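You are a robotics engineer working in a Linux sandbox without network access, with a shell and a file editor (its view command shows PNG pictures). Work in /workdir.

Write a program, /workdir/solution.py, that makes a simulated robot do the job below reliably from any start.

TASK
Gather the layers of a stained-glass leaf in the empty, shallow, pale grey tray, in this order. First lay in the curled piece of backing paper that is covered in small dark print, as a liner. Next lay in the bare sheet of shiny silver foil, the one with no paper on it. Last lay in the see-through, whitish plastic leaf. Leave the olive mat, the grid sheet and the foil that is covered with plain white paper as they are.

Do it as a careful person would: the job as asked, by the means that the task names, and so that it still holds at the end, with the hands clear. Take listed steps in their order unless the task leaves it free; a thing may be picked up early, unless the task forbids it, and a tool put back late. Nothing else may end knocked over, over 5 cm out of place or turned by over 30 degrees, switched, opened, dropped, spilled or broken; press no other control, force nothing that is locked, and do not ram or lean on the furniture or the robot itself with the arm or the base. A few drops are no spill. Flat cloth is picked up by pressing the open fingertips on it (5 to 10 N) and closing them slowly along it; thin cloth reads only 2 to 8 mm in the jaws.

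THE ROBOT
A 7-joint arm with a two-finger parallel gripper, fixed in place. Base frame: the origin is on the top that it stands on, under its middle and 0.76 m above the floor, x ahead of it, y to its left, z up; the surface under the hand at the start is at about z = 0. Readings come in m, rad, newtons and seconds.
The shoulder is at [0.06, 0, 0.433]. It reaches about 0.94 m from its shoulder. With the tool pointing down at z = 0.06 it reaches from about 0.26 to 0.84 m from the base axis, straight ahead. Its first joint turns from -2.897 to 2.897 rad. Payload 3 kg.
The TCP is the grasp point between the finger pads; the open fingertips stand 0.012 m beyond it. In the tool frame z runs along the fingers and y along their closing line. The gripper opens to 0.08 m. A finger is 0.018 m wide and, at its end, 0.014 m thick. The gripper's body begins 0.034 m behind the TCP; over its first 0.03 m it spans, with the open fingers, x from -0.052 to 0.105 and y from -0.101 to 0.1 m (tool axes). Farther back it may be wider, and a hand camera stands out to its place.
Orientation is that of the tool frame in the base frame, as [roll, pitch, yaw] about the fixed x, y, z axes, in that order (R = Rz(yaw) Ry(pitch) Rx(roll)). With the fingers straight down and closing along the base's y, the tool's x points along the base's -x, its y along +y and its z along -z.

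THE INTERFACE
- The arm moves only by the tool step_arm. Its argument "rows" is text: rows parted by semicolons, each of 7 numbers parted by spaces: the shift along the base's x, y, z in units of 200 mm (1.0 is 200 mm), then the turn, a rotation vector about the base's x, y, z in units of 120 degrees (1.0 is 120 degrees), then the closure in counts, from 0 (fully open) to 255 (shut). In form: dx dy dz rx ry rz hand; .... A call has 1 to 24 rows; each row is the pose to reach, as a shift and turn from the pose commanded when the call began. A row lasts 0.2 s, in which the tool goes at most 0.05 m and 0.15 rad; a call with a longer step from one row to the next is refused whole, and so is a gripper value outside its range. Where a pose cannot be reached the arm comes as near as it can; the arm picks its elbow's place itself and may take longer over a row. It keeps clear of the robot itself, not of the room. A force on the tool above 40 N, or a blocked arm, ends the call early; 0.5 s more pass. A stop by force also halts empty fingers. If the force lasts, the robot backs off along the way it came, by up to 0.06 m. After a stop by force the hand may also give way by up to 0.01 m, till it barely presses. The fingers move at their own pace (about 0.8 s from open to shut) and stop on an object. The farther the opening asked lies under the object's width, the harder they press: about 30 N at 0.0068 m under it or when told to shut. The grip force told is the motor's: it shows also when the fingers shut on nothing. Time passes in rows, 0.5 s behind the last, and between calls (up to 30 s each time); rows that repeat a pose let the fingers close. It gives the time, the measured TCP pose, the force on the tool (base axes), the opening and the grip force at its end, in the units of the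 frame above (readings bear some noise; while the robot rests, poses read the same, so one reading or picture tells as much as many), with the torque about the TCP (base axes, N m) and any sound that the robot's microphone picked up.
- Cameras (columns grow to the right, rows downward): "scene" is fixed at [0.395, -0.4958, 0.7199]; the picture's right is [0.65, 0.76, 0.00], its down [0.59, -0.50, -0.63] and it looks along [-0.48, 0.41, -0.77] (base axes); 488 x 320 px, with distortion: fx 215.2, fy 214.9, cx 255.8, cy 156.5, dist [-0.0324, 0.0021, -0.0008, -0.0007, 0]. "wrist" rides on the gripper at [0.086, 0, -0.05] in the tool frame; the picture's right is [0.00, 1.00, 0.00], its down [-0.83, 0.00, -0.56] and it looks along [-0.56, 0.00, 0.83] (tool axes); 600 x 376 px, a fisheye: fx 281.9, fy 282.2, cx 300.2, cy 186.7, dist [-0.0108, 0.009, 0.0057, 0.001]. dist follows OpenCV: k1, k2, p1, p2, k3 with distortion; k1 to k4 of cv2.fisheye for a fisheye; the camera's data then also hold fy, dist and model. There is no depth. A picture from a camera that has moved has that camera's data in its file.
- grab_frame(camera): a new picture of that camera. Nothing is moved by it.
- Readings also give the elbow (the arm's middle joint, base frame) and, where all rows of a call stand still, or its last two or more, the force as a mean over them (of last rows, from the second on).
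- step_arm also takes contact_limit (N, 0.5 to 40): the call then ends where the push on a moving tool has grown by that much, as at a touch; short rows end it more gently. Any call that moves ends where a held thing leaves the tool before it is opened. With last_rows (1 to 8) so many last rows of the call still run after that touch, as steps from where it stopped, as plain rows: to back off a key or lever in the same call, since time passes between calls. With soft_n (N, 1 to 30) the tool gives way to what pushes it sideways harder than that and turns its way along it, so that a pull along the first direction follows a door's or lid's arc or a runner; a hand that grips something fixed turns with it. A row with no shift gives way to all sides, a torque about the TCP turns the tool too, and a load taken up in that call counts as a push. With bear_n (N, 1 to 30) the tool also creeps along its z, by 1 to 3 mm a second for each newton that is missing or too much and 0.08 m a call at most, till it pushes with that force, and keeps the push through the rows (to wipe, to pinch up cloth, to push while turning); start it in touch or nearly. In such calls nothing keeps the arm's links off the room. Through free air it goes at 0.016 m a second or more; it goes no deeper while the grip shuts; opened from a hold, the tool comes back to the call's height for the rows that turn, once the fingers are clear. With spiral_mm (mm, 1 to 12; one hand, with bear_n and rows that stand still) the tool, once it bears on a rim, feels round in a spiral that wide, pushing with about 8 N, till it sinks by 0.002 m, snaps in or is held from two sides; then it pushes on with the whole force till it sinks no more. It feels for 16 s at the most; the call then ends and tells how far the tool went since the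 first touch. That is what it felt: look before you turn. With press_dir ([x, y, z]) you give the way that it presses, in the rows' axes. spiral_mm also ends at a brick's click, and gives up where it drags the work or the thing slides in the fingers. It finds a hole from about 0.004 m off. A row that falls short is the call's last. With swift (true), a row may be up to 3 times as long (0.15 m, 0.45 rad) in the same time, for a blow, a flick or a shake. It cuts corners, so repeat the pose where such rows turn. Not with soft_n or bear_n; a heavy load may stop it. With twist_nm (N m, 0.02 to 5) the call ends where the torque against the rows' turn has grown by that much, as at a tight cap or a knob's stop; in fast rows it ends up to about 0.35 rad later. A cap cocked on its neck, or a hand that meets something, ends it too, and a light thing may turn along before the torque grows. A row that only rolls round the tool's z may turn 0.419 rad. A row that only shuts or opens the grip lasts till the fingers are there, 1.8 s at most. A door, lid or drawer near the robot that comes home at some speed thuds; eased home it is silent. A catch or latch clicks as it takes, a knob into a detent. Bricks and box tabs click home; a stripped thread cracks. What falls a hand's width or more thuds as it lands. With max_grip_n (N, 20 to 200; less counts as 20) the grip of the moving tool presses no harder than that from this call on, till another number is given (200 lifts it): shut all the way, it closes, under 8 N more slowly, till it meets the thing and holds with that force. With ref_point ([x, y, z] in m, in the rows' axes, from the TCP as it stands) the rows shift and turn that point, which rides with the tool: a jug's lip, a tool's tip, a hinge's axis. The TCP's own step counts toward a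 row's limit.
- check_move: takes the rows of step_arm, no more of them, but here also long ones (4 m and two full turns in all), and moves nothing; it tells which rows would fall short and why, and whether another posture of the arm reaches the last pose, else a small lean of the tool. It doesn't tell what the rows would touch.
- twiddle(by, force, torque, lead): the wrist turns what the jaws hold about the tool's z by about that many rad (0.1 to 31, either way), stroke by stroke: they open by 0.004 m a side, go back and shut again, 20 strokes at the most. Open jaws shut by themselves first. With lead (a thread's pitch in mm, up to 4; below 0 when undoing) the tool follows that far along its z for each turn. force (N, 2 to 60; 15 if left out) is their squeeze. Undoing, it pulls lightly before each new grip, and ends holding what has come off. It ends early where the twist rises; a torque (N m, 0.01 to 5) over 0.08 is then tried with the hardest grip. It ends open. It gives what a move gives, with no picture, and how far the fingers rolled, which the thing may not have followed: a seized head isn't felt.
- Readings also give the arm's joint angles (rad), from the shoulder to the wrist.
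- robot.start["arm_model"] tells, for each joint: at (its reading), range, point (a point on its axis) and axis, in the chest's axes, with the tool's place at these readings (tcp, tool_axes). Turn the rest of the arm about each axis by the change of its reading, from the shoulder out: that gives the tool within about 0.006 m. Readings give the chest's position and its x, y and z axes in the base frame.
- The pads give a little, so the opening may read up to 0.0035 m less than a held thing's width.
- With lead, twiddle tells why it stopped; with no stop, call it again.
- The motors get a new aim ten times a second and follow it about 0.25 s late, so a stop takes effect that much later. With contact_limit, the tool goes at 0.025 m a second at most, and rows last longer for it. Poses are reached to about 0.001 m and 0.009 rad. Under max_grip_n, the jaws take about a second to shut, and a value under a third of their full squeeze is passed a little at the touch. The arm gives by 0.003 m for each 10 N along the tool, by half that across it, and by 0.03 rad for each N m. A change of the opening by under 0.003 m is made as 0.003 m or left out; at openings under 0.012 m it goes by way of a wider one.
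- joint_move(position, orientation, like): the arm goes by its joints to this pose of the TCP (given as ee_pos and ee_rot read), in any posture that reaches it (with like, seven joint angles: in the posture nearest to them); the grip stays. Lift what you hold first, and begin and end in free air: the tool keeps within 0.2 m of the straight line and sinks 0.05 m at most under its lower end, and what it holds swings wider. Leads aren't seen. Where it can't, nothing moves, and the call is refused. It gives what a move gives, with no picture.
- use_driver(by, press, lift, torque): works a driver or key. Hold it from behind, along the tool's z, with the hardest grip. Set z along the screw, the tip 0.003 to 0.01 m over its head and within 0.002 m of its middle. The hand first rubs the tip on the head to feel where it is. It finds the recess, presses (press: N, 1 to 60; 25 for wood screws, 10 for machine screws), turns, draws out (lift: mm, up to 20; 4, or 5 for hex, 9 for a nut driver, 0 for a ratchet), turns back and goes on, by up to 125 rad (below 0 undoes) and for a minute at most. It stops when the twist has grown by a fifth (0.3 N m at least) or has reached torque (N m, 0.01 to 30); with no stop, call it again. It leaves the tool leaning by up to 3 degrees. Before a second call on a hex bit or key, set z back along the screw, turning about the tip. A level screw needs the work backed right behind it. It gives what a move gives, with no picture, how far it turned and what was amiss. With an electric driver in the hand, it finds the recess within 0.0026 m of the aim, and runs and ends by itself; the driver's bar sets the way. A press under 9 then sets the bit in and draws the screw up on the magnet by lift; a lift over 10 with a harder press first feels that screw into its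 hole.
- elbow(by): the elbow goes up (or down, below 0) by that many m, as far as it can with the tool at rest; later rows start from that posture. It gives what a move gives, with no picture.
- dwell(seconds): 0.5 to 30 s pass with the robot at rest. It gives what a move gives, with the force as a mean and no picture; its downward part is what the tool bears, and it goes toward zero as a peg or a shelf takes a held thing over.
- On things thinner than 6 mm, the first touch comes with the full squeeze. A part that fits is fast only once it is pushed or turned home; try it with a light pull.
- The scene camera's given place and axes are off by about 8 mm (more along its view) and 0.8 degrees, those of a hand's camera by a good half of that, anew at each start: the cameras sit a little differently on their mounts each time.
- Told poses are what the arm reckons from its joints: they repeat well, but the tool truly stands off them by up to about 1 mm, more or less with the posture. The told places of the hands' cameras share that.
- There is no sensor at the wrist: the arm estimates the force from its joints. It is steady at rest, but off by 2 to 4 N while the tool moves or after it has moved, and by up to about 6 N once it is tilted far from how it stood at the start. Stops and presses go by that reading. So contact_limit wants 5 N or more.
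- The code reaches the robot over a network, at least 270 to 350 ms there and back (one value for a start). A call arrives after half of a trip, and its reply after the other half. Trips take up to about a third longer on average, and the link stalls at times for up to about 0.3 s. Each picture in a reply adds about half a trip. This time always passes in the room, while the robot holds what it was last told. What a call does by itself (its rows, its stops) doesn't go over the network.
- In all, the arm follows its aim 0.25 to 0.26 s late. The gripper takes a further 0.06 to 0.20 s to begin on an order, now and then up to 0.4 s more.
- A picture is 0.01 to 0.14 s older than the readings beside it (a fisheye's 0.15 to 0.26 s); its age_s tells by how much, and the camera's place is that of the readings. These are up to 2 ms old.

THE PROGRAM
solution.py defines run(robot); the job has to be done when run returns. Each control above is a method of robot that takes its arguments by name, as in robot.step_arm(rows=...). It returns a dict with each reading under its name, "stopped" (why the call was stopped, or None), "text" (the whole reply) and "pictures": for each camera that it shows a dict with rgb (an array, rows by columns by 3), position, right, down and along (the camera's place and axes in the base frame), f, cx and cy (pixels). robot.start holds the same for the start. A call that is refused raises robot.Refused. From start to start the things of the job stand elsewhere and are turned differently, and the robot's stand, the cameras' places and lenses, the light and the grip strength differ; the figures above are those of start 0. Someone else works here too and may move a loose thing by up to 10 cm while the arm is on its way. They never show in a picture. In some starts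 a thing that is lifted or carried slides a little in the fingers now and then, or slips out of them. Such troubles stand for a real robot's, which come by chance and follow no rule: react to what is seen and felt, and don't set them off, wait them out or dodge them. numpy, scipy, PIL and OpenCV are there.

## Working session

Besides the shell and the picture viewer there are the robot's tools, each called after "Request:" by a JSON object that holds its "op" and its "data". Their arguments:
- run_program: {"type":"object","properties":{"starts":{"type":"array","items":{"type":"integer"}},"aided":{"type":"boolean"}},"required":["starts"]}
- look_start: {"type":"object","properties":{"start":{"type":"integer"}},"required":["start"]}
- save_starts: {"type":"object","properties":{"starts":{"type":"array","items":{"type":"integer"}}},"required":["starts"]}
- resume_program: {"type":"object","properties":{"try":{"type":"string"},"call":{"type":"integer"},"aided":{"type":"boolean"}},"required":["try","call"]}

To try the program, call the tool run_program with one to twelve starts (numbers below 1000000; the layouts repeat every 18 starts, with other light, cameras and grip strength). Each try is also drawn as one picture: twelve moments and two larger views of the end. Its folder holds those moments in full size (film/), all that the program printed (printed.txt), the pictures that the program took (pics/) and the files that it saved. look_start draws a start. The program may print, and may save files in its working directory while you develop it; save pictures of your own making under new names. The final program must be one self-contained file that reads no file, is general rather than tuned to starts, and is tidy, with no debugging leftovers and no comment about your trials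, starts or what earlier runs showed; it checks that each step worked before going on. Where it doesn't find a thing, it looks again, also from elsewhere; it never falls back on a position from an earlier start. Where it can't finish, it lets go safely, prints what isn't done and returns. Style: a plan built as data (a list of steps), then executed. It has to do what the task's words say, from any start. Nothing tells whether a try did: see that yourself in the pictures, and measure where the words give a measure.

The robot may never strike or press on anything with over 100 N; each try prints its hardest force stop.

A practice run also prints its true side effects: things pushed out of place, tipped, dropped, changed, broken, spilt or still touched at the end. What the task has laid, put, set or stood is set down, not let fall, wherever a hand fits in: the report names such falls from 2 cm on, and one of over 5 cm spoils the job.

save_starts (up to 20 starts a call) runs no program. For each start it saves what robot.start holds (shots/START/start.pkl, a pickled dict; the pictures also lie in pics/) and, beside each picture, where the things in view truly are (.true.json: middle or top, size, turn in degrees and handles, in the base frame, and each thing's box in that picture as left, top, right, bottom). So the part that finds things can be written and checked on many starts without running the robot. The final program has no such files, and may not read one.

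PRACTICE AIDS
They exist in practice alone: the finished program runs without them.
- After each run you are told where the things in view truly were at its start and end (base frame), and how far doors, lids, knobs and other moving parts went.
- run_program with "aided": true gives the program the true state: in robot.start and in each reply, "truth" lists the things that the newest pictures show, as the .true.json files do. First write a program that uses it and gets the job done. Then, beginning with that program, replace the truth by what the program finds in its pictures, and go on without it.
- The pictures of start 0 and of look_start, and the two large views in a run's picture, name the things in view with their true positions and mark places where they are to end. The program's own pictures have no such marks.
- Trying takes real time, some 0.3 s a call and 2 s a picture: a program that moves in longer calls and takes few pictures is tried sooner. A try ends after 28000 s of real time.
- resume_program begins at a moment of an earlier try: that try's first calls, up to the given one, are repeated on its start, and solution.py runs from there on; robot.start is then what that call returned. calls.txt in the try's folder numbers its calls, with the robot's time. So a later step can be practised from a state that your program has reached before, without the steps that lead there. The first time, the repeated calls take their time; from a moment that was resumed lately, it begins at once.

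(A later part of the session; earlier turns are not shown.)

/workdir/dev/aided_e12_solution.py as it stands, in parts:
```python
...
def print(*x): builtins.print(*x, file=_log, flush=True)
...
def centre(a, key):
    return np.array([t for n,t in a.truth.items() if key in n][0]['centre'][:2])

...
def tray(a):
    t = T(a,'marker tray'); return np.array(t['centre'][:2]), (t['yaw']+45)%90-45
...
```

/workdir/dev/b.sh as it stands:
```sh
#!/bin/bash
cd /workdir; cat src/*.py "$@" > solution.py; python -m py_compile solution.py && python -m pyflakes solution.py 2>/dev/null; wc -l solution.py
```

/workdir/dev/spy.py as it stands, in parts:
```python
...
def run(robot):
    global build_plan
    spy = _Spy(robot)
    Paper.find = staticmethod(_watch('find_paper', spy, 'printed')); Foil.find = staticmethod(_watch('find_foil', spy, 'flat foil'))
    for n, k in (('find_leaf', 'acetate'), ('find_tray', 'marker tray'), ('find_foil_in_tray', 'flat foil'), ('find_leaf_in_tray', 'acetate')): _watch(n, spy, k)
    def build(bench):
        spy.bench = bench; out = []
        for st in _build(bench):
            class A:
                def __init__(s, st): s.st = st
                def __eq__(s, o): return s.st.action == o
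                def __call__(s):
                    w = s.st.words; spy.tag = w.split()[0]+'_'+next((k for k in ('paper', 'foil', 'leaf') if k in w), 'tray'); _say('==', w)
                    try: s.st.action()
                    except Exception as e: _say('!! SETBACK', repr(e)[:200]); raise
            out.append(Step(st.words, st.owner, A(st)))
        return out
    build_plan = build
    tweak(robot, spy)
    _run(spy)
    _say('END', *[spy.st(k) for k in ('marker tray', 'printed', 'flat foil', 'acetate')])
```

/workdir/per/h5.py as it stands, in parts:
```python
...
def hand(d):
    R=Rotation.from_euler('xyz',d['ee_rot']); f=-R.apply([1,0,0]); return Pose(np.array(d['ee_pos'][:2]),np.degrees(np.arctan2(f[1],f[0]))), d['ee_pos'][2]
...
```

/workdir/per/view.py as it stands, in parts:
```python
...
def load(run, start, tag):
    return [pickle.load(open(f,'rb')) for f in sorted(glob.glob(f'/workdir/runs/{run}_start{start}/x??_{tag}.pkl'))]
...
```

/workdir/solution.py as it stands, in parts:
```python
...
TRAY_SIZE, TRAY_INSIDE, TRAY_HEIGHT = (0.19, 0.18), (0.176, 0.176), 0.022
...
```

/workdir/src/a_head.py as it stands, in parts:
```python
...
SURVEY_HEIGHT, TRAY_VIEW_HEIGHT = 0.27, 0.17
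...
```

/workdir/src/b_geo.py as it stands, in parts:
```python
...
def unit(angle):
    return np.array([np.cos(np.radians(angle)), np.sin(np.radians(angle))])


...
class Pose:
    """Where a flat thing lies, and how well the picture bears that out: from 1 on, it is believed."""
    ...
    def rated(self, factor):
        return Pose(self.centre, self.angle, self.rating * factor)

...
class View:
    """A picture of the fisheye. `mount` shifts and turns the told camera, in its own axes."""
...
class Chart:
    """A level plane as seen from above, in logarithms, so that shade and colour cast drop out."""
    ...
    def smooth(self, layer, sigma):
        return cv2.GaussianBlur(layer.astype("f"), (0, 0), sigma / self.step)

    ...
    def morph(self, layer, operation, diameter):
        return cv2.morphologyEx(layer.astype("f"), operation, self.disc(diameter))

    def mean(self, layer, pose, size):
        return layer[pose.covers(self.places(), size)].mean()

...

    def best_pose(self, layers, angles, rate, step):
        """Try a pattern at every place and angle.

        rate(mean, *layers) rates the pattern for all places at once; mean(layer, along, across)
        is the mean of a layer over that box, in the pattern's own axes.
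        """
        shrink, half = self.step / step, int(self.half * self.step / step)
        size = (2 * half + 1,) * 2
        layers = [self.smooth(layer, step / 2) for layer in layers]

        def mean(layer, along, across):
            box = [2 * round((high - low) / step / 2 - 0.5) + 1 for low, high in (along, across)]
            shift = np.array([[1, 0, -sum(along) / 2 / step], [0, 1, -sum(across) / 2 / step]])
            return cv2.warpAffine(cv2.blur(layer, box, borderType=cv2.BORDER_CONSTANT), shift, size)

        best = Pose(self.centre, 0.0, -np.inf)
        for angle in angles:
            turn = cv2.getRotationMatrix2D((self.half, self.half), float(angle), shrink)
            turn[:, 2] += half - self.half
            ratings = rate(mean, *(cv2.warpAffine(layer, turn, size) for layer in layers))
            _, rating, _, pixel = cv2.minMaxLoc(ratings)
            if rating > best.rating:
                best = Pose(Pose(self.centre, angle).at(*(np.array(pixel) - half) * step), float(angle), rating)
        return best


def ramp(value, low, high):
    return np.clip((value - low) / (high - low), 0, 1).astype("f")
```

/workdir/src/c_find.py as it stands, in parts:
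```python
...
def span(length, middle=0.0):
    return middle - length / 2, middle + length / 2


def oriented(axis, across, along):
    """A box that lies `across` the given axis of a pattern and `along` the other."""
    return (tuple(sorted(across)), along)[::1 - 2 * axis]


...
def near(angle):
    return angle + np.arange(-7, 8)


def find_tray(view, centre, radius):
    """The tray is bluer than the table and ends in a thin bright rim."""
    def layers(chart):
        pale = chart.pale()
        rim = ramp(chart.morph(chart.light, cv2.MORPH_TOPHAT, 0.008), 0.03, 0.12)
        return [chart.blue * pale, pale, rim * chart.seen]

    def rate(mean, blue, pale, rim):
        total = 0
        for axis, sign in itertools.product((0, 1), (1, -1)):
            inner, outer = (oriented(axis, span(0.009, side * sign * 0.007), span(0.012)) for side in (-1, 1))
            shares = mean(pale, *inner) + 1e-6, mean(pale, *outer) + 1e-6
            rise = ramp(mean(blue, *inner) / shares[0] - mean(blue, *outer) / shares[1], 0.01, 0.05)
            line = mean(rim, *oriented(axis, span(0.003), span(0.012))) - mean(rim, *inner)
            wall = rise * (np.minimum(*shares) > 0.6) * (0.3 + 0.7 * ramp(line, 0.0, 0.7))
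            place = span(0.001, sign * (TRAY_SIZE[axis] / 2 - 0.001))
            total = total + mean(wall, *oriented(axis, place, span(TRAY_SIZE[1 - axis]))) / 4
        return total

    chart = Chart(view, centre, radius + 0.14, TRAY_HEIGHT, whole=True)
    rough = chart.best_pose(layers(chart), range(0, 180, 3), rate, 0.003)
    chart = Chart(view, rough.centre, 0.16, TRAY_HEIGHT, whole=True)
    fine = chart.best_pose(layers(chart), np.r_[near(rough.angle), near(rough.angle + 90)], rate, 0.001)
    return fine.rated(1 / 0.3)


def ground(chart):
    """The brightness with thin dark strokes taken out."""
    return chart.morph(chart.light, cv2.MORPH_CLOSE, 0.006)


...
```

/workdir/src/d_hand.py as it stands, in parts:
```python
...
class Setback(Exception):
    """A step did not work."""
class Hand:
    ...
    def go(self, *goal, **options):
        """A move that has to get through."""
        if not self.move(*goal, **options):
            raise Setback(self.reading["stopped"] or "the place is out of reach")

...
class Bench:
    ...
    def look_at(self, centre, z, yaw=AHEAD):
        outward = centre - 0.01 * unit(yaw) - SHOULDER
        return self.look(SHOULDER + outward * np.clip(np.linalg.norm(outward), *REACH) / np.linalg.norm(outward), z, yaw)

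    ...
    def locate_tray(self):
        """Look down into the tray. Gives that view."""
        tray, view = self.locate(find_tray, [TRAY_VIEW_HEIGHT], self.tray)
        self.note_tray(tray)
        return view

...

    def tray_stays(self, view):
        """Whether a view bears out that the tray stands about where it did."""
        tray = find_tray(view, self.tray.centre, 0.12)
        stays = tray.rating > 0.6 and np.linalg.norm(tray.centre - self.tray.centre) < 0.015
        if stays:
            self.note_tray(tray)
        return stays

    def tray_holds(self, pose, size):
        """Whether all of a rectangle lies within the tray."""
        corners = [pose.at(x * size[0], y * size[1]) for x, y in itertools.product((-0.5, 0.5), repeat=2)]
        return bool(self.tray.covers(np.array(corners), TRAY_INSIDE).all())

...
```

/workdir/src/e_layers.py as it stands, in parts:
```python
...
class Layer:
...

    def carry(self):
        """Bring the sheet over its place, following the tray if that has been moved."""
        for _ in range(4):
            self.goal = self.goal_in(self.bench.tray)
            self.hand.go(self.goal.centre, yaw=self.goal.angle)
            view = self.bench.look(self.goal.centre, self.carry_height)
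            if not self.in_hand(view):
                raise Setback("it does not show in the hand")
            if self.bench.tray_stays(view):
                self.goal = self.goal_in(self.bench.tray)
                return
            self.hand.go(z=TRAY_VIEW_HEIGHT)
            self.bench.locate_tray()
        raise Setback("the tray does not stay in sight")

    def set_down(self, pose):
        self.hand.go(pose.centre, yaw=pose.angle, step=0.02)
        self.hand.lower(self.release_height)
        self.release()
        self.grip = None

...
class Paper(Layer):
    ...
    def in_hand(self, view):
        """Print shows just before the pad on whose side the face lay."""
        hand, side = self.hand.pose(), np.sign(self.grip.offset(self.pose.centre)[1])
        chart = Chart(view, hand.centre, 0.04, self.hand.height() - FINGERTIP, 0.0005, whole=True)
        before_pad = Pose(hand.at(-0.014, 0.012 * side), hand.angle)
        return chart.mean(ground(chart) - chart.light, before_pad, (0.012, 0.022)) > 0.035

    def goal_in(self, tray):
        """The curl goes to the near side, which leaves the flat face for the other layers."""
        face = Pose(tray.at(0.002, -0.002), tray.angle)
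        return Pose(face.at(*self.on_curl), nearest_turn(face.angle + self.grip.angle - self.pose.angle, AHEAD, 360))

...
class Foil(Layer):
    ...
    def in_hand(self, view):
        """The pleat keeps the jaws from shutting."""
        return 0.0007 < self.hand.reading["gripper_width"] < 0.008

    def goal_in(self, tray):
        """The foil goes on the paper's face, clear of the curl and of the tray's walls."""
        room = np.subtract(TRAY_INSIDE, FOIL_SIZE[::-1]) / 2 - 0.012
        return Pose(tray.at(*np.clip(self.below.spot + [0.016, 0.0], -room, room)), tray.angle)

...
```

```bash
cd /workdir; cp -r src src_bak3; python3 - <<'EOF'
import re
p='src/b_geo.py'; s=open(p).read()
s=s.replace('''    def best_pose(self, layers, angles, rate, step):
        """Try a pattern at every place and angle.
''','''    def best_pose(self, layers, angles, rate, step, within=np.inf):
        """Try a pattern at every angle, and at every place that is `within` so far of the centre.
''')
s=s.replace('''        layers = [self.smooth(layer, step / 2) for layer in layers]

''','''        layers = [self.smooth(layer, step / 2) for layer in layers]
        allowed = (np.hypot(*np.indices(size) - half) * step <= within).astype("u1")

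''')
s=s.replace("cv2.minMaxLoc(ratings)","cv2.minMaxLoc(ratings, allowed)")
open(p,'w').write(s)
p='src/c_find.py'; s=open(p).read()
a=s.index('def find_tray('); b=s.index('def ground(')
s=s[:a]+'''def match_tray(chart, angles, step, within=np.inf):
    """The tray is bluer than the table and ends in a thin bright rim."""
    def rate(mean, blue, pale, rim):
        total = 0
        for axis, sign in itertools.product((0, 1), (1, -1)):
            inner, outer = (oriented(axis, span(0.009, side * sign * 0.007), span(0.012)) for side in (-1, 1))
            shares = mean(pale, *inner) + 1e-6, mean(pale, *outer) + 1e-6
            rise = ramp(mean(blue, *inner) / shares[0] - mean(blue, *outer) / shares[1], 0.01, 0.05)
            line = mean(rim, *oriented(axis, span(0.003), span(0.012))) - mean(rim, *inner)
            wall = rise * (np.minimum(*shares) > 0.6) * (0.3 + 0.7 * ramp(line, 0.0, 0.7))
            place = span(0.001, sign * (TRAY_SIZE[axis] / 2 - 0.001))
            total = total + mean(wall, *oriented(axis, place, span(TRAY_SIZE[1 - axis]))) / 4
        return total

    pale, rim = chart.pale(), ramp(chart.morph(chart.light, cv2.MORPH_TOPHAT, 0.008), 0.03, 0.12)
    return chart.best_pose([chart.blue * pale, pale, rim * chart.seen], angles, rate, step, within).rated(1 / 0.3)


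def fit_tray(view, rough, within=np.inf):
    chart = Chart(view, rough.centre, 0.16, TRAY_HEIGHT, whole=True)
    return match_tray(chart, np.r_[near(rough.angle), near(rough.angle + 90)], 0.001, within)


def find_tray(view, centre, radius):
    chart = Chart(view, centre, radius + 0.14, TRAY_HEIGHT, whole=True)
    return fit_tray(view, match_tray(chart, range(0, 180, 3), 0.003))


'''+s[b:]
open(p,'w').write(s)
EOF
dev/b.sh; cat > /tmp/t_stay.py <<'EOF'
import sys,glob,pickle,numpy as np
sys.path.insert(0,'/workdir')
from solution import *
from multiprocessing import Pool
import cv2
def job(f):
    cv2.setNumThreads(1)
    d=pickle.load(open(f,'rb'))
    t=[t for t in d['truth'] or [] if t['name']=='marker tray']
    if not t or d['ee_pos'][2]>0.12: return
    t=t[0]; v=View(d['pic'],d['mount']); P=Pose(np.array(t['centre'][:2])+[0,-0.001],t['yaw'])
    if np.linalg.norm(P.centre-d['ee_pos'][:2])>0.08: return
    here=fit_tray(v,P,0.006).rating; anyw=find_tray(v,P.centre,0.12)
    yaw=Rotation.from_euler('xyz',d['ee_rot']).as_euler('ZXY',degrees=True)[0]
    fakes=[fit_tray(v,Pose(P.centre+0.03*unit(yaw+a),P.angle),0.006).rating for a in (0,180,90,45)]
    return f[14:],round(d['ee_pos'][2]*1e3),here,anyw.rating,np.linalg.norm(anyw.centre-P.centre)*1e3,fakes
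fs=sorted(glob.glob('/workdir/runs/04[56]*/x*_carry_*.pkl')+glob.glob('/workdir/runs/04[56]*/x*_lay_*.pkl'),key=lambda f:f.split('/')[-1][4:])
with Pool() as p:
    for r in p.map(job,fs):
        if r: print(r[0],r[1],'here %.2f any %.2f d%.0f'%r[2:5],np.round(r[5],2))
EOF
nproc; time python3 /tmp/t_stay.py | sed 's/_start/ /; s/.pkl//'
```

```text
978 solution.py
2
046 235/x14_carry_foil 100 here 1.02 any 1.02 d3 [0.74 0.71 0.17 0.23]
046 465/x14_carry_foil 100 here 1.10 any 1.10 d1 [0.98 0.86 0.07 0.18]
046 114/x14_carry_foil 100 here 1.60 any 1.60 d0 [1.23 1.07 0.28 0.12]
046 237/x14_carry_foil 101 here 1.28 any 1.29 d1 [0.86 0.82 0.27 0.18]
046 491/x14_carry_foil 100 here 1.52 any 1.52 d1 [1.14 0.98 0.26 0.16]
046 478/x14_carry_foil 101 here 1.00 any 1.00 d1 [0.92 0.85 0.03 0.13]
046 439/x14_carry_foil 100 here 1.30 any 1.30 d1 [0.88 0.8  0.23 0.15]
046 215/x25_carry_foil 100 here 0.86 any 0.85 d18 [0.82 0.81 0.02 0.15]
046 215/x14_carry_foil 100 here 0.85 any 0.85 d15 [0.82 0.78 0.01 0.15]
046 215/x29_carry_foil 100 here 0.85 any 0.86 d3 [0.83 0.81 0.01 0.16]
046 215/x16_carry_foil 100 here 0.87 any 0.86 d20 [0.86 0.81 0.02 0.16]
046 215/x18_carry_foil 101 here 0.84 any 0.83 d19 [0.82 0.78 0.02 0.16]
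046 215/x27_carry_foil 100 here 0.86 any 0.86 d18 [0.84 0.79 0.01 0.17]
046 215/x23_carry_foil 100 here 0.86 any 0.85 d18 [0.84 0.8  0.02 0.16]
046 215/x20_carry_foil 100 here 0.86 any 0.86 d17 [0.82 0.8  0.01 0.15]
046 235/x23_carry_leaf 65 here 0.85 any 0.84 d6 [0.64 0.64 0.12 0.19]
046 235/x20_carry_leaf 65 here 0.83 any 0.85 d7 [0.67 0.62 0.12 0.21]
046 465/x23_carry_leaf 64 here 0.89 any 0.88 d1 [0.81 0.7  0.04 0.19]
046 465/x20_carry_leaf 64 here 0.86 any 0.86 d2 [0.78 0.69 0.04 0.2 ]
046 114/x22_carry_leaf 66 here 1.41 any 1.41 d0 [1.2  1.   0.14 0.19]
046 237/x25_carry_leaf 65 here 0.99 any 1.00 d1 [0.78 0.7  0.11 0.21]
046 491/x20_carry_leaf 65 here 1.30 any 1.30 d1 [1.04 0.84 0.2  0.12]
046 478/x22_carry_leaf 66 here 1.25 any 1.25 d1 [1.05 0.88 0.14 0.2 ]
046 439/x22_carry_leaf 65 here 0.95 any 0.95 d1 [0.78 0.63 0.06 0.12]
046 215/x35_carry_leaf 66 here 0.94 any 0.97 d2 [0.81 0.74 0.07 0.17]
046 235/x08_carry_paper 105 here 1.43 any 1.43 d2 [0.71 0.65 0.68 0.19]
046 465/x08_carry_paper 105 here 1.37 any 1.37 d1 [0.56 0.62 0.66 0.18]
046 114/x08_carry_paper 105 here 1.29 any 1.29 d1 [0.46 0.57 0.84 0.38]
046 237/x08_carry_paper 105 here 1.33 any 1.33 d0 [0.51 0.57 0.79 0.2 ]
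046 491/x08_carry_paper 105 here 1.55 any 1.55 d0 [0.7  0.79 0.72 0.18]
046 478/x08_carry_paper 105 here 1.39 any 1.39 d1 [0.57 0.66 0.82 0.22]
046 439/x08_carry_paper 106 here 1.37 any 1.37 d1 [0.55 0.61 0.74 0.21]
046 215/x08_carry_paper 106 here 1.24 any 1.24 d1 [0.51 0.52 0.66 0.16]
046 235/x15_lay_foil 51 here 0.72 any 0.75 d6 [0.56 0.53 0.15 0.17]
046 465/x15_lay_foil 50 here 0.79 any 0.78 d2 [0.66 0.59 0.1  0.16]
046 114/x15_lay_foil 51 here 1.27 any 1.27 d0 [1.08 0.96 0.18 0.16]
046 237/x15_lay_foil 51 here 0.88 any 0.87 d1 [0.71 0.65 0.15 0.19]
046 491/x15_lay_foil 50 here 1.23 any 1.23 d1 [0.98 0.83 0.26 0.1 ]
046 478/x15_lay_foil 50 here 1.15 any 1.15 d1 [0.98 0.91 0.12 0.17]
046 439/x15_lay_foil 50 here 0.78 any 0.78 d1 [0.62 0.56 0.13 0.12]
046 215/x30_lay_foil 50 here 0.80 any 0.80 d2 [0.67 0.65 0.12 0.17]
046 235/x22_lay_leaf 64 here 0.84 any 0.84 d6 [0.63 0.64 0.12 0.19]
046 235/x21_lay_leaf 45 here 0.59 any 0.61 d6 [0.51 0.48 0.08 0.16]
046 465/x22_lay_leaf 64 here 0.88 any 0.88 d1 [0.8  0.7  0.04 0.19]
046 465/x21_lay_leaf 44 here 0.52 any 0.61 d70 [0.55 0.45 0.03 0.16]
046 114/x23_lay_leaf 45 here 1.19 any 1.19 d0 [1.05 0.91 0.13 0.15]
046 237/x26_lay_leaf 45 here 0.76 any 0.76 d0 [0.68 0.61 0.13 0.17]
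046 491/x21_lay_leaf 45 here 0.98 any 0.98 d2 [0.96 0.77 0.08 0.13]
046 478/x23_lay_leaf 45 here 1.10 any 1.10 d2 [0.89 0.78 0.21 0.17]
046 439/x23_lay_leaf 46 here 0.64 any 0.64 d1 [0.61 0.49 0.05 0.15]
046 215/x36_lay_leaf 46 here 0.70 any 0.70 d4 [0.65 0.59 0.05 0.22]
046 235/x09_lay_paper 31 here 1.09 any 1.10 d4 [0.49 0.56 0.63 0.16]
046 465/x09_lay_paper 30 here 0.94 any 0.94 d2 [0.45 0.5  0.56 0.1 ]
046 114/x09_lay_paper 30 here 1.13 any 1.13 d7 [0.59 0.56 0.58 0.28]
046 237/x09_lay_paper 30 here 0.97 any 0.96 d1 [0.42 0.43 0.66 0.22]
046 491/x09_lay_paper 30 here 1.15 any 1.16 d1 [0.54 0.64 0.56 0.1 ]
046 478/x09_lay_paper 30 here 1.08 any 1.07 d2 [0.47 0.56 0.56 0.26]
046 439/x09_lay_paper 31 here 0.98 any 0.97 d1 [0.43 0.44 0.63 0.16]
046 215/x09_lay_paper 30 here 0.76 any 0.76 d4 [0.25 0.3  0.61 0.09]
real	1m56.556s
user	3m43.556s
sys	0m0.322s
```

```bash
cd /workdir; python3 - <<'EOF'
p='src/d_hand.py'; s=open(p).read()
a=s.index('    def tray_stays('); b=s.index('    def tray_holds(')
s=s[:a]+'''    def tray_stays(self, view):
        """Whether a view shows the tray where it stood, and about as well there as anywhere else."""
        there, anywhere = fit_tray(view, self.tray, 0.006), find_tray(view, self.tray.centre, 0.12)
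        return there.rating > max(0.4, anywhere.rating - 0.12)

'''+s[b:]
open(p,'w').write(s)
p='src/e_layers.py'; s=open(p).read()
a=s.index('    def carry('); b=s.index('    def set_down(')
s=s[:a]+'''    def carry(self):
        """Bring the sheet over the tray, following that if it has been moved."""
        for _ in range(4):
            self.goal = self.goal_in(self.bench.tray)
            view = self.bench.look_at(self.bench.tray.centre, self.carry_height, self.goal.angle)
            if not self.in_hand(view):
                raise Setback("it does not show in the hand")
            if self.bench.tray_stays(view):
                return
            self.hand.go(z=TRAY_VIEW_HEIGHT)
            self.bench.locate_tray()
        raise Setback("the tray does not stay in sight")

'''+s[b:]
s=s.replace("FOIL_SIZE[::-1]) / 2 - 0.012","FOIL_SIZE[::-1]) / 2 - 0.015")
open(p,'w').write(s)
p='dev/spy.py'; s=open(p).read()
s=s.replace("('find_tray', 'marker tray'), ","('fit_tray', 'marker tray'), ")
open(p,'w').write(s)
EOF
sed -n '/== pick up the leaf/,/== carry the leaf/p' runs/046_start237/log.txt | cut -c1-330; cat dev/tw3.py
```

```text
== pick up the leaf
  check every row is in reach
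  #107 t207 p[143.0,373.5,59.6] y60 r+1.1 F[-0.7,-1.2,0.6] w53.9 g0.2   aceta c[137,378,0] top0 o1.0 [[103,369,0],[147,343,0],[166,386,0],[129,412,0]]
  #108 t210 p[142.5,373.1,14.8] y60 r+1.1 F[-4.1,0.3,-0.6] w53.9 g0.1 contact_limit   aceta c[137,378,0] top0 o1.0 [[103,369,0],[147,343,0],[166,386,0],[129,412,0]]
  #109 t212 p[143.3,373.5,14.0] y60 r+0.6 F[-0.8,-1.4,-1.2] w53.9 g0.5 bear_n  STOP stopped in row 5: the force on the tool passed its limit at 40 N (the readings are from after the stop); the c aceta c[138,377,0] top0 o1.0 [[104,369,0],[147,342,0],[167,384,0],[130,411,0]]
  #110 t214 p[153.4,367.2,14.3] y60 r+0.9 F[-1.0,-1.0,2.3] w22.7 g0.0 bear_n  STOP stopped in row 5: the force on the tool passed its limit at 40 N (the readings are from after the stop); the c aceta c[135,377,0] top0 o1.0 [[101,370,0],[143,342,0],[165,384,0],[129,411,0]]
  #111 t215 p[153.4,367.2,13.8] y60 r+0.9 F[-2.9,-0.6,-0.2] w22.7 g0.3 bear_n  STOP stopped in row 4: the force on the tool passed its limit at 40 N (the readings are from after the stop); the c aceta c[136,376,0] top0 o1.0 [[102,370,0],[143,341,0],[166,381,0],[131,410,0]]
  #112 t217 p[153.3,367.6,13.8] y60 r+0.9 F[-2.1,-1.1,0.2] w22.7 g0.0 bear_n  STOP stopped in row 4: the force on the tool passed its limit at 40 N (the readings are from after the stop); the c aceta c[136,376,0] top1 o1.0 [[102,371,0],[142,340,0],[166,381,0],[131,410,0]]
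  #113 t218 p[153.3,367.7,13.6] y60 r+0.9 F[-3.7,-0.4,6.0] w22.7 g0.2 bear_n  STOP stopped in row 4: the force on the tool passed its limit at 40 N (the readings are from after the stop); the c aceta c[136,376,0] top1 o1.0 [[102,371,0],[142,340,0],[166,380,0],[132,410,0]]
!! SETBACK Setback('stopped in row 4: the force on the tool passed its limit at 40 N (the readings are from after the stop); the commanded pose is now the measured one')
  #114 t220 p[153.6,368.2,26.4] y60 r+1.0 F[-0.6,-0.6,-1.3] w22.7 g0.0   aceta c[136,375,0] top1 o1.0 [[102,371,0],[142,340,1],[166,380,0],[132,410,0]]
  #115 t221 p[152.2,367.4,65.1] y60 r+0.0 F[-2.6,-0.5,-0.3] w22.7 g0.1   aceta c[136,375,0] top1 o1.0 [[102,371,0],[142,340,1],[166,380,0],[132,410,0]]
  #116 t222 p[152.4,367.5,64.8] y60 r-0.1 F[-2.6,-0.6,-0.1] w22.7 g0.0   aceta c[136,375,0] top1 o1.0 [[102,371,0],[142,340,1],[166,380,0],[132,410,0]]
  #117 pic x21_pick_leaf p[152, 368, 65] w22.7
    find_leaf [137, 375] a0 r2.22 | aceta c[136,375,0] top1 o1.0 [[102,371,0],[142,340,1],[166,380,0],[132,410,0]]
  #118 t224 p[153.2,367.9,70.1] y60 r-0.1 F[-2.2,0.8,-1.7] w22.7 g0.0   aceta c[136,375,0] top1 o1.0 [[102,371,0],[142,340,1],[166,380,0],[132,410,0]]
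== find the plastic leaf
  #122 pic x22_find_leaf p[137, 366, 170] w80.1
    find_leaf [136, 374] a0 r2.22 | aceta c[136,375,0] top1 o1.0 [[102,371,0],[142,340,1],[166,380,0],[132,410,0]]
  #125 pic x23_find_leaf p[136, 364, 110] w80.1
    find_leaf [136, 374] a0 r2.22 | aceta c[136,375,0] top1 o1.0 [[102,371,0],[142,340,1],[166,380,0],[132,410,0]]
== draw the leaf clear of the tray
== pick up the leaf
  check every row is in reach
  #127 t234 p[143.4,370.1,60.4] y60 r+0.8 F[-1.3,0.0,-1.4] w54.2 g0.0   aceta c[136,375,0] top1 o1.0 [[102,371,0],[142,340,1],[166,380,0],[132,410,0]]
  #128 t236 p[142.1,369.6,15.1] y60 r+0.8 F[-1.5,-2.0,-0.1] w54.2 g0.1 contact_limit   aceta c[136,376,0] top1 o1.0 [[102,371,0],[142,340,1],[166,380,0],[132,410,0]]
  #129 t238 p[142.4,369.6,12.9] y60 r+0.8 F[-4.0,-1.9,8.9] w54.2 g0.0 bear_n   aceta c[136,376,0] top1 o1.0 [[102,371,0],[142,340,1],[166,380,0],[132,410,0]]
  #130 t241 p[153.0,365.3,13.5] y60 r+1.1 F[0.3,-0.5,4.2] w24.5 g1.1 bear_n   aceta c[152,369,9] top23 o0.75 [[125,359,0],[149,340,14],[177,373,13],[154,399,0]]
  #131 t242 p[152.6,364.3,23.2] y60 r+0.8 F[-2.1,-0.3,-2.7] w24.1 g0.8   aceta c[151,368,19] top34 o0.73 [[129,355,3],[149,339,25],[175,376,20],[152,398,6]]
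  #132 t244 p[153.2,364.0,64.5] y60 r-0.0 F[-1.0,0.5,-1.4] w24.1 g0.3   aceta c[152,369,59] top76 o0.6 [[131,353,44],[148,340,66],[175,376,61],[156,396,43]]
  #133 t245 p[153.0,364.3,64.2] y60 r+0.0 F[-1.8,0.1,-1.4] w24.1 g0.0   aceta c[151,369,59] top76 o0.58 [[131,353,44],[148,340,66],[175,377,61],[156,396,43]]
  #134 pic x24_pick_leaf p[153, 364, 64] w24.1
    find_leaf [231, 276] a0 r0.04 | aceta c[151,369,59] top76 o0.58 [[131,353,44],[148,340,66],[175,377,61],[156,396,43]]
== carry the leaf to the tray
def tweak(robot, spy):
    """Act as if the tray and the sheets had been moved since they were seen."""
    rng = np.random.default_rng(variant(robot, 1000))
    orig = Layer.carry
    def carry(self):
        if not getattr(self, 'fooled', False):
            self.fooled = True; t = self.bench.tray
            d = rng.uniform(0.03, 0.1)*unit(rng.uniform(-130, -20)); _say('FOOL tray', d)
            self.bench.tray = Pose(t.centre+d, t.angle+rng.uniform(-20, 20), t.rating)
        return orig(self)
    Layer.carry = carry
    sight = Bench.sightings
    def sightings(self, find):
        for i, p in enumerate(sight(self, find)):
            if i == 0 and spy.tag.startswith('find') and spy.tag != 'find_tray':
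                d = rng.uniform(0.05, 0.1)*unit(rng.uniform(0, 360)); _say('FOOL', spy.tag, d); p = Pose(p.centre+d, p.angle, p.rating)
            yield p
    Bench.sightings = sightings
```

```bash
cd /workdir; cat dev/x_leaf.py dev/xv1.py dev/xsum.py; for d in runs/04[456]_*; do echo $d $(grep -c "passed its limit" $d/log.txt 2>/dev/null); done; grep -h "passed its limit" runs/04[456]_*/log.txt | cut -c1-130
```

```text
# ===== experiment: repeated leaf pinches (aided)
class _R:
    on = False
    def __init__(s, r): s.r, s.start, s.Refused, s.T, s.tr = r, r.start, r.Refused, {}, []; s.note(r.start)
    def note(s, rep):
        for t in rep.get('truth') or []: s.T[t['name']] = t
        return rep
    def step_arm(s, **k):
        r = s.note(s.r.step_arm(**k))
        if s.on or r['stopped']: s.tr.append(f"{r['ee_pos'][2]*1e3:.1f}/{r['wrist_force'][2]:.0f}" + ('' if not r['stopped'] else '!' if 'force' in r['stopped'] else '?'))
        return r
    def grab_frame(s, **k): return s.note(s.r.grab_frame(**k))
    def check_move(s, **k): return s.r.check_move(**k)
    def joint_move(s, **k): return s.note(s.r.joint_move(**k))
    def leaf(s): return s.T['uncolored acetate leaf']
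def pinch(hand, leaf, roll=0.5, w0=0.058, w1=0.028, give=0.0034, step=0.002, rows=5, face=0.0345, bear=None, pitch=0, direct=False):
    hand.roll = roll; hand.pitch = pitch; dz = 0.009*abs(np.sin(np.radians(pitch)))
    grip = Pose(leaf.at(face - w0/2, 0.0), leaf.angle + 90)
    hand.go(grip.centre, 0.03, grip.angle, w0)
    hand.lower(0.015 + dz)
    hand.robot.on = True
    goal = leaf.at(face - w1/2 - 0.003, 0.0)
    if direct:
        a = hand.aim.copy(); z = 0.0128 + dz - give; g = np.array([*goal, z, a[3], w1])
        aims = np.linspace(a, g, rows + 3)[1:]; aims[:, 2] = z; aims[0, 2] = z + 0.002; aims[0, [0, 1, 4]] = a[[0, 1, 4]]
        if not hand.send(aims, {}): hand.move(goal, hand.height() - give, opening=w1, rows=3)
    elif bear:
        hand.move(rows=6, bear_n=bear); hand.move(goal, opening=w1, rows=rows, bear_n=bear)
    else:
        for _ in range(3):
            for _ in range(5):
                if abs(hand.height() - give - hand.aim[2]) < 0.0005: break
                hand.move(z=hand.height() - give, step=step)
            else: break
            if hand.move(goal, opening=w1, rows=rows): break
    hand.robot.on = False; hand.lift_off(); hand.pitch = 0
Hand.pitch = 0
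Hand.turn_for = lambda s, yaw: Rotation.from_euler('ZXY', [yaw, s.roll, 180 + s.pitch], degrees=True)
VARIANTS = {}
def run(robot):
    R = _R(robot); b = Bench(R); h = b.hand; b.straighten()
    rng = np.random.default_rng(int(abs(robot.start['ee_pos'][0])*1e4))
    out = open('trials.txt', 'w')
    b.look((0.2, 0.40), 0.27, 90)
    spot = np.array(R.leaf()['centre'][:2]); h.go(spot, 0.05, 90); spot = spot + [-0.008, -0.018]
    names = list(VARIANTS); k0 = rng.integers(len(names))
    for n in range(N_TRIALS):
        try:
            c = np.array(R.leaf()['centre'][:2])
            if np.linalg.norm(c - spot) > 0.012:
                h.go(c, 0.03, 90, 0.014); h.lower(0.015); h.stroke(0.0025, spot, step=0.004); h.lift_off(); c = np.array(R.leaf()['centre'][:2])
            name = names[(n + k0) % len(names)]; side = rng.uniform(-8, 8)
            R.tr = []; t0 = h.reading['clock']
            leaf = Pose(c + rng.normal(0, 0.0008, 2), side)
            pinch(h, leaf, **VARIANTS[name]); tr = ' '.join(R.tr)
            h.persist(z=0.05, step=0.02); t = R.leaf(); ok = t['centre'][2] > 0.015
            cs = np.array(t['own_corners'])[:, :2] - t['centre'][:2]
            print(name, 'ok  ' if ok else 'FAIL', f"side{side:.0f} stops{tr.count('!')} z{t['centre'][2]*1e3:.0f} top{t['top_z']*1e3:.0f} o{t['lies_open']} w{h.reading['gripper_width']*1e3:.1f} d{np.round(leaf.offset(np.array(t['centre'][:2]))*1e3).astype(int).tolist()}".replace(', ', ','), tr, file=out, flush=True)
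            if ok:
                w = h.aim[4]; h.go(spot - 0.008*unit(side), 0.03, step=0.01); h.persist(h.pose().at(0.0, -0.008), 0.018, step=0.003); h.persist(h.pose().at(0.0, -(0.058-w)/2), opening=0.058, rows=6); h.persist(z=0.035, step=0.01)
            else: h.persist(z=0.035)
        except (Setback, robot.Refused) as e:
            print('ERR', e, file=out, flush=True); h.pitch = 0; R.on = False; h.rise(0.04)
N_TRIALS = 27
K = dict(w0=0.054, w1=0.024)
VARIANTS = dict(
  pos=dict(**K),
  bear=dict(bear=9, **K),
  bear9=dict(bear=9, roll=0.9, **K),
  roll9=dict(roll=0.9, **K),
  p4=dict(pitch=4, **K),
  pm4=dict(pitch=-4, **K),
  p10=dict(pitch=10, **K),
  direct=dict(direct=True, **K),
  direct9=dict(direct=True, roll=0.9, give=0.004, **K),
)
import sys,glob,collections
S=collections.defaultdict(list)
for f in sorted(glob.glob(f'/workdir/runs/{sys.argv[1]}_*/trials.txt')):
    st=f.split('/')[-2][9:]; row=[]
    for l in open(f):
        w=l.split()
        if w[0]=='ERR': row.append('E'); continue
        S[w[0]].append((st,w[1]=='ok',int(w[3][5:]))); row.append('.' if w[1]=='ok' else 'F')
    print(st,''.join(row))
for k,v in S.items():
    print(f"{k:9s} ok {sum(x[1] for x in v)}/{len(v)} stops {sum(x[2] for x in v)} |",' '.join(st+':'+''.join(('.' if x[2]==0 else str(min(9,x[2]))) if x[1] else 'F' if x[2]==0 else 'X' for x in v if x[0]==st) for st in dict.fromkeys(x[0] for x in v)))
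runs/044_start200
runs/044_start202
runs/044_start213
runs/044_start215
runs/045_start114
runs/045_start212
runs/045_start215
runs/045_start237
runs/046_start114 1
runs/046_start215 1
runs/046_start235 0
runs/046_start237 6
runs/046_start439 0
runs/046_start465 0
runs/046_start478 1
runs/046_start491 0
  #107 t196 p[133.3,394.6,13.3] y90 r+1.3 F[-1.3,1.5,3.3] w25.6 g0.8  STOP stopped in row 1: the force on the tool passed its limi
  #157 t266 p[142.2,353.8,12.8] y105 r+0.8 F[0.3,-0.8,-0.9] w53.9 g0.1 bear_n  STOP stopped in row 5: the force on the tool passed
  #109 t212 p[143.3,373.5,14.0] y60 r+0.6 F[-0.8,-1.4,-1.2] w53.9 g0.5 bear_n  STOP stopped in row 5: the force on the tool passed
  #110 t214 p[153.4,367.2,14.3] y60 r+0.9 F[-1.0,-1.0,2.3] w22.7 g0.0 bear_n  STOP stopped in row 5: the force on the tool passed 
  #111 t215 p[153.4,367.2,13.8] y60 r+0.9 F[-2.9,-0.6,-0.2] w22.7 g0.3 bear_n  STOP stopped in row 4: the force on the tool passed
  #112 t217 p[153.3,367.6,13.8] y60 r+0.9 F[-2.1,-1.1,0.2] w22.7 g0.0 bear_n  STOP stopped in row 4: the force on the tool passed 
  #113 t218 p[153.3,367.7,13.6] y60 r+0.9 F[-3.7,-0.4,6.0] w22.7 g0.2 bear_n  STOP stopped in row 4: the force on the tool passed 
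!! SETBACK Setback('stopped in row 4: the force on the tool passed its limit at 40 N (the readings are from after the stop); the c
  #113 t210 p[137.3,394.7,13.5] y90 r+0.8 F[-1.6,-2.1,-0.5] w54.5 g0.1 bear_n  STOP stopped in row 4: the force on the tool passed
```

```bash
cd /workdir; dev/b.sh dev/spy.py dev/tw3.py
```

```text
1061 solution.py
```

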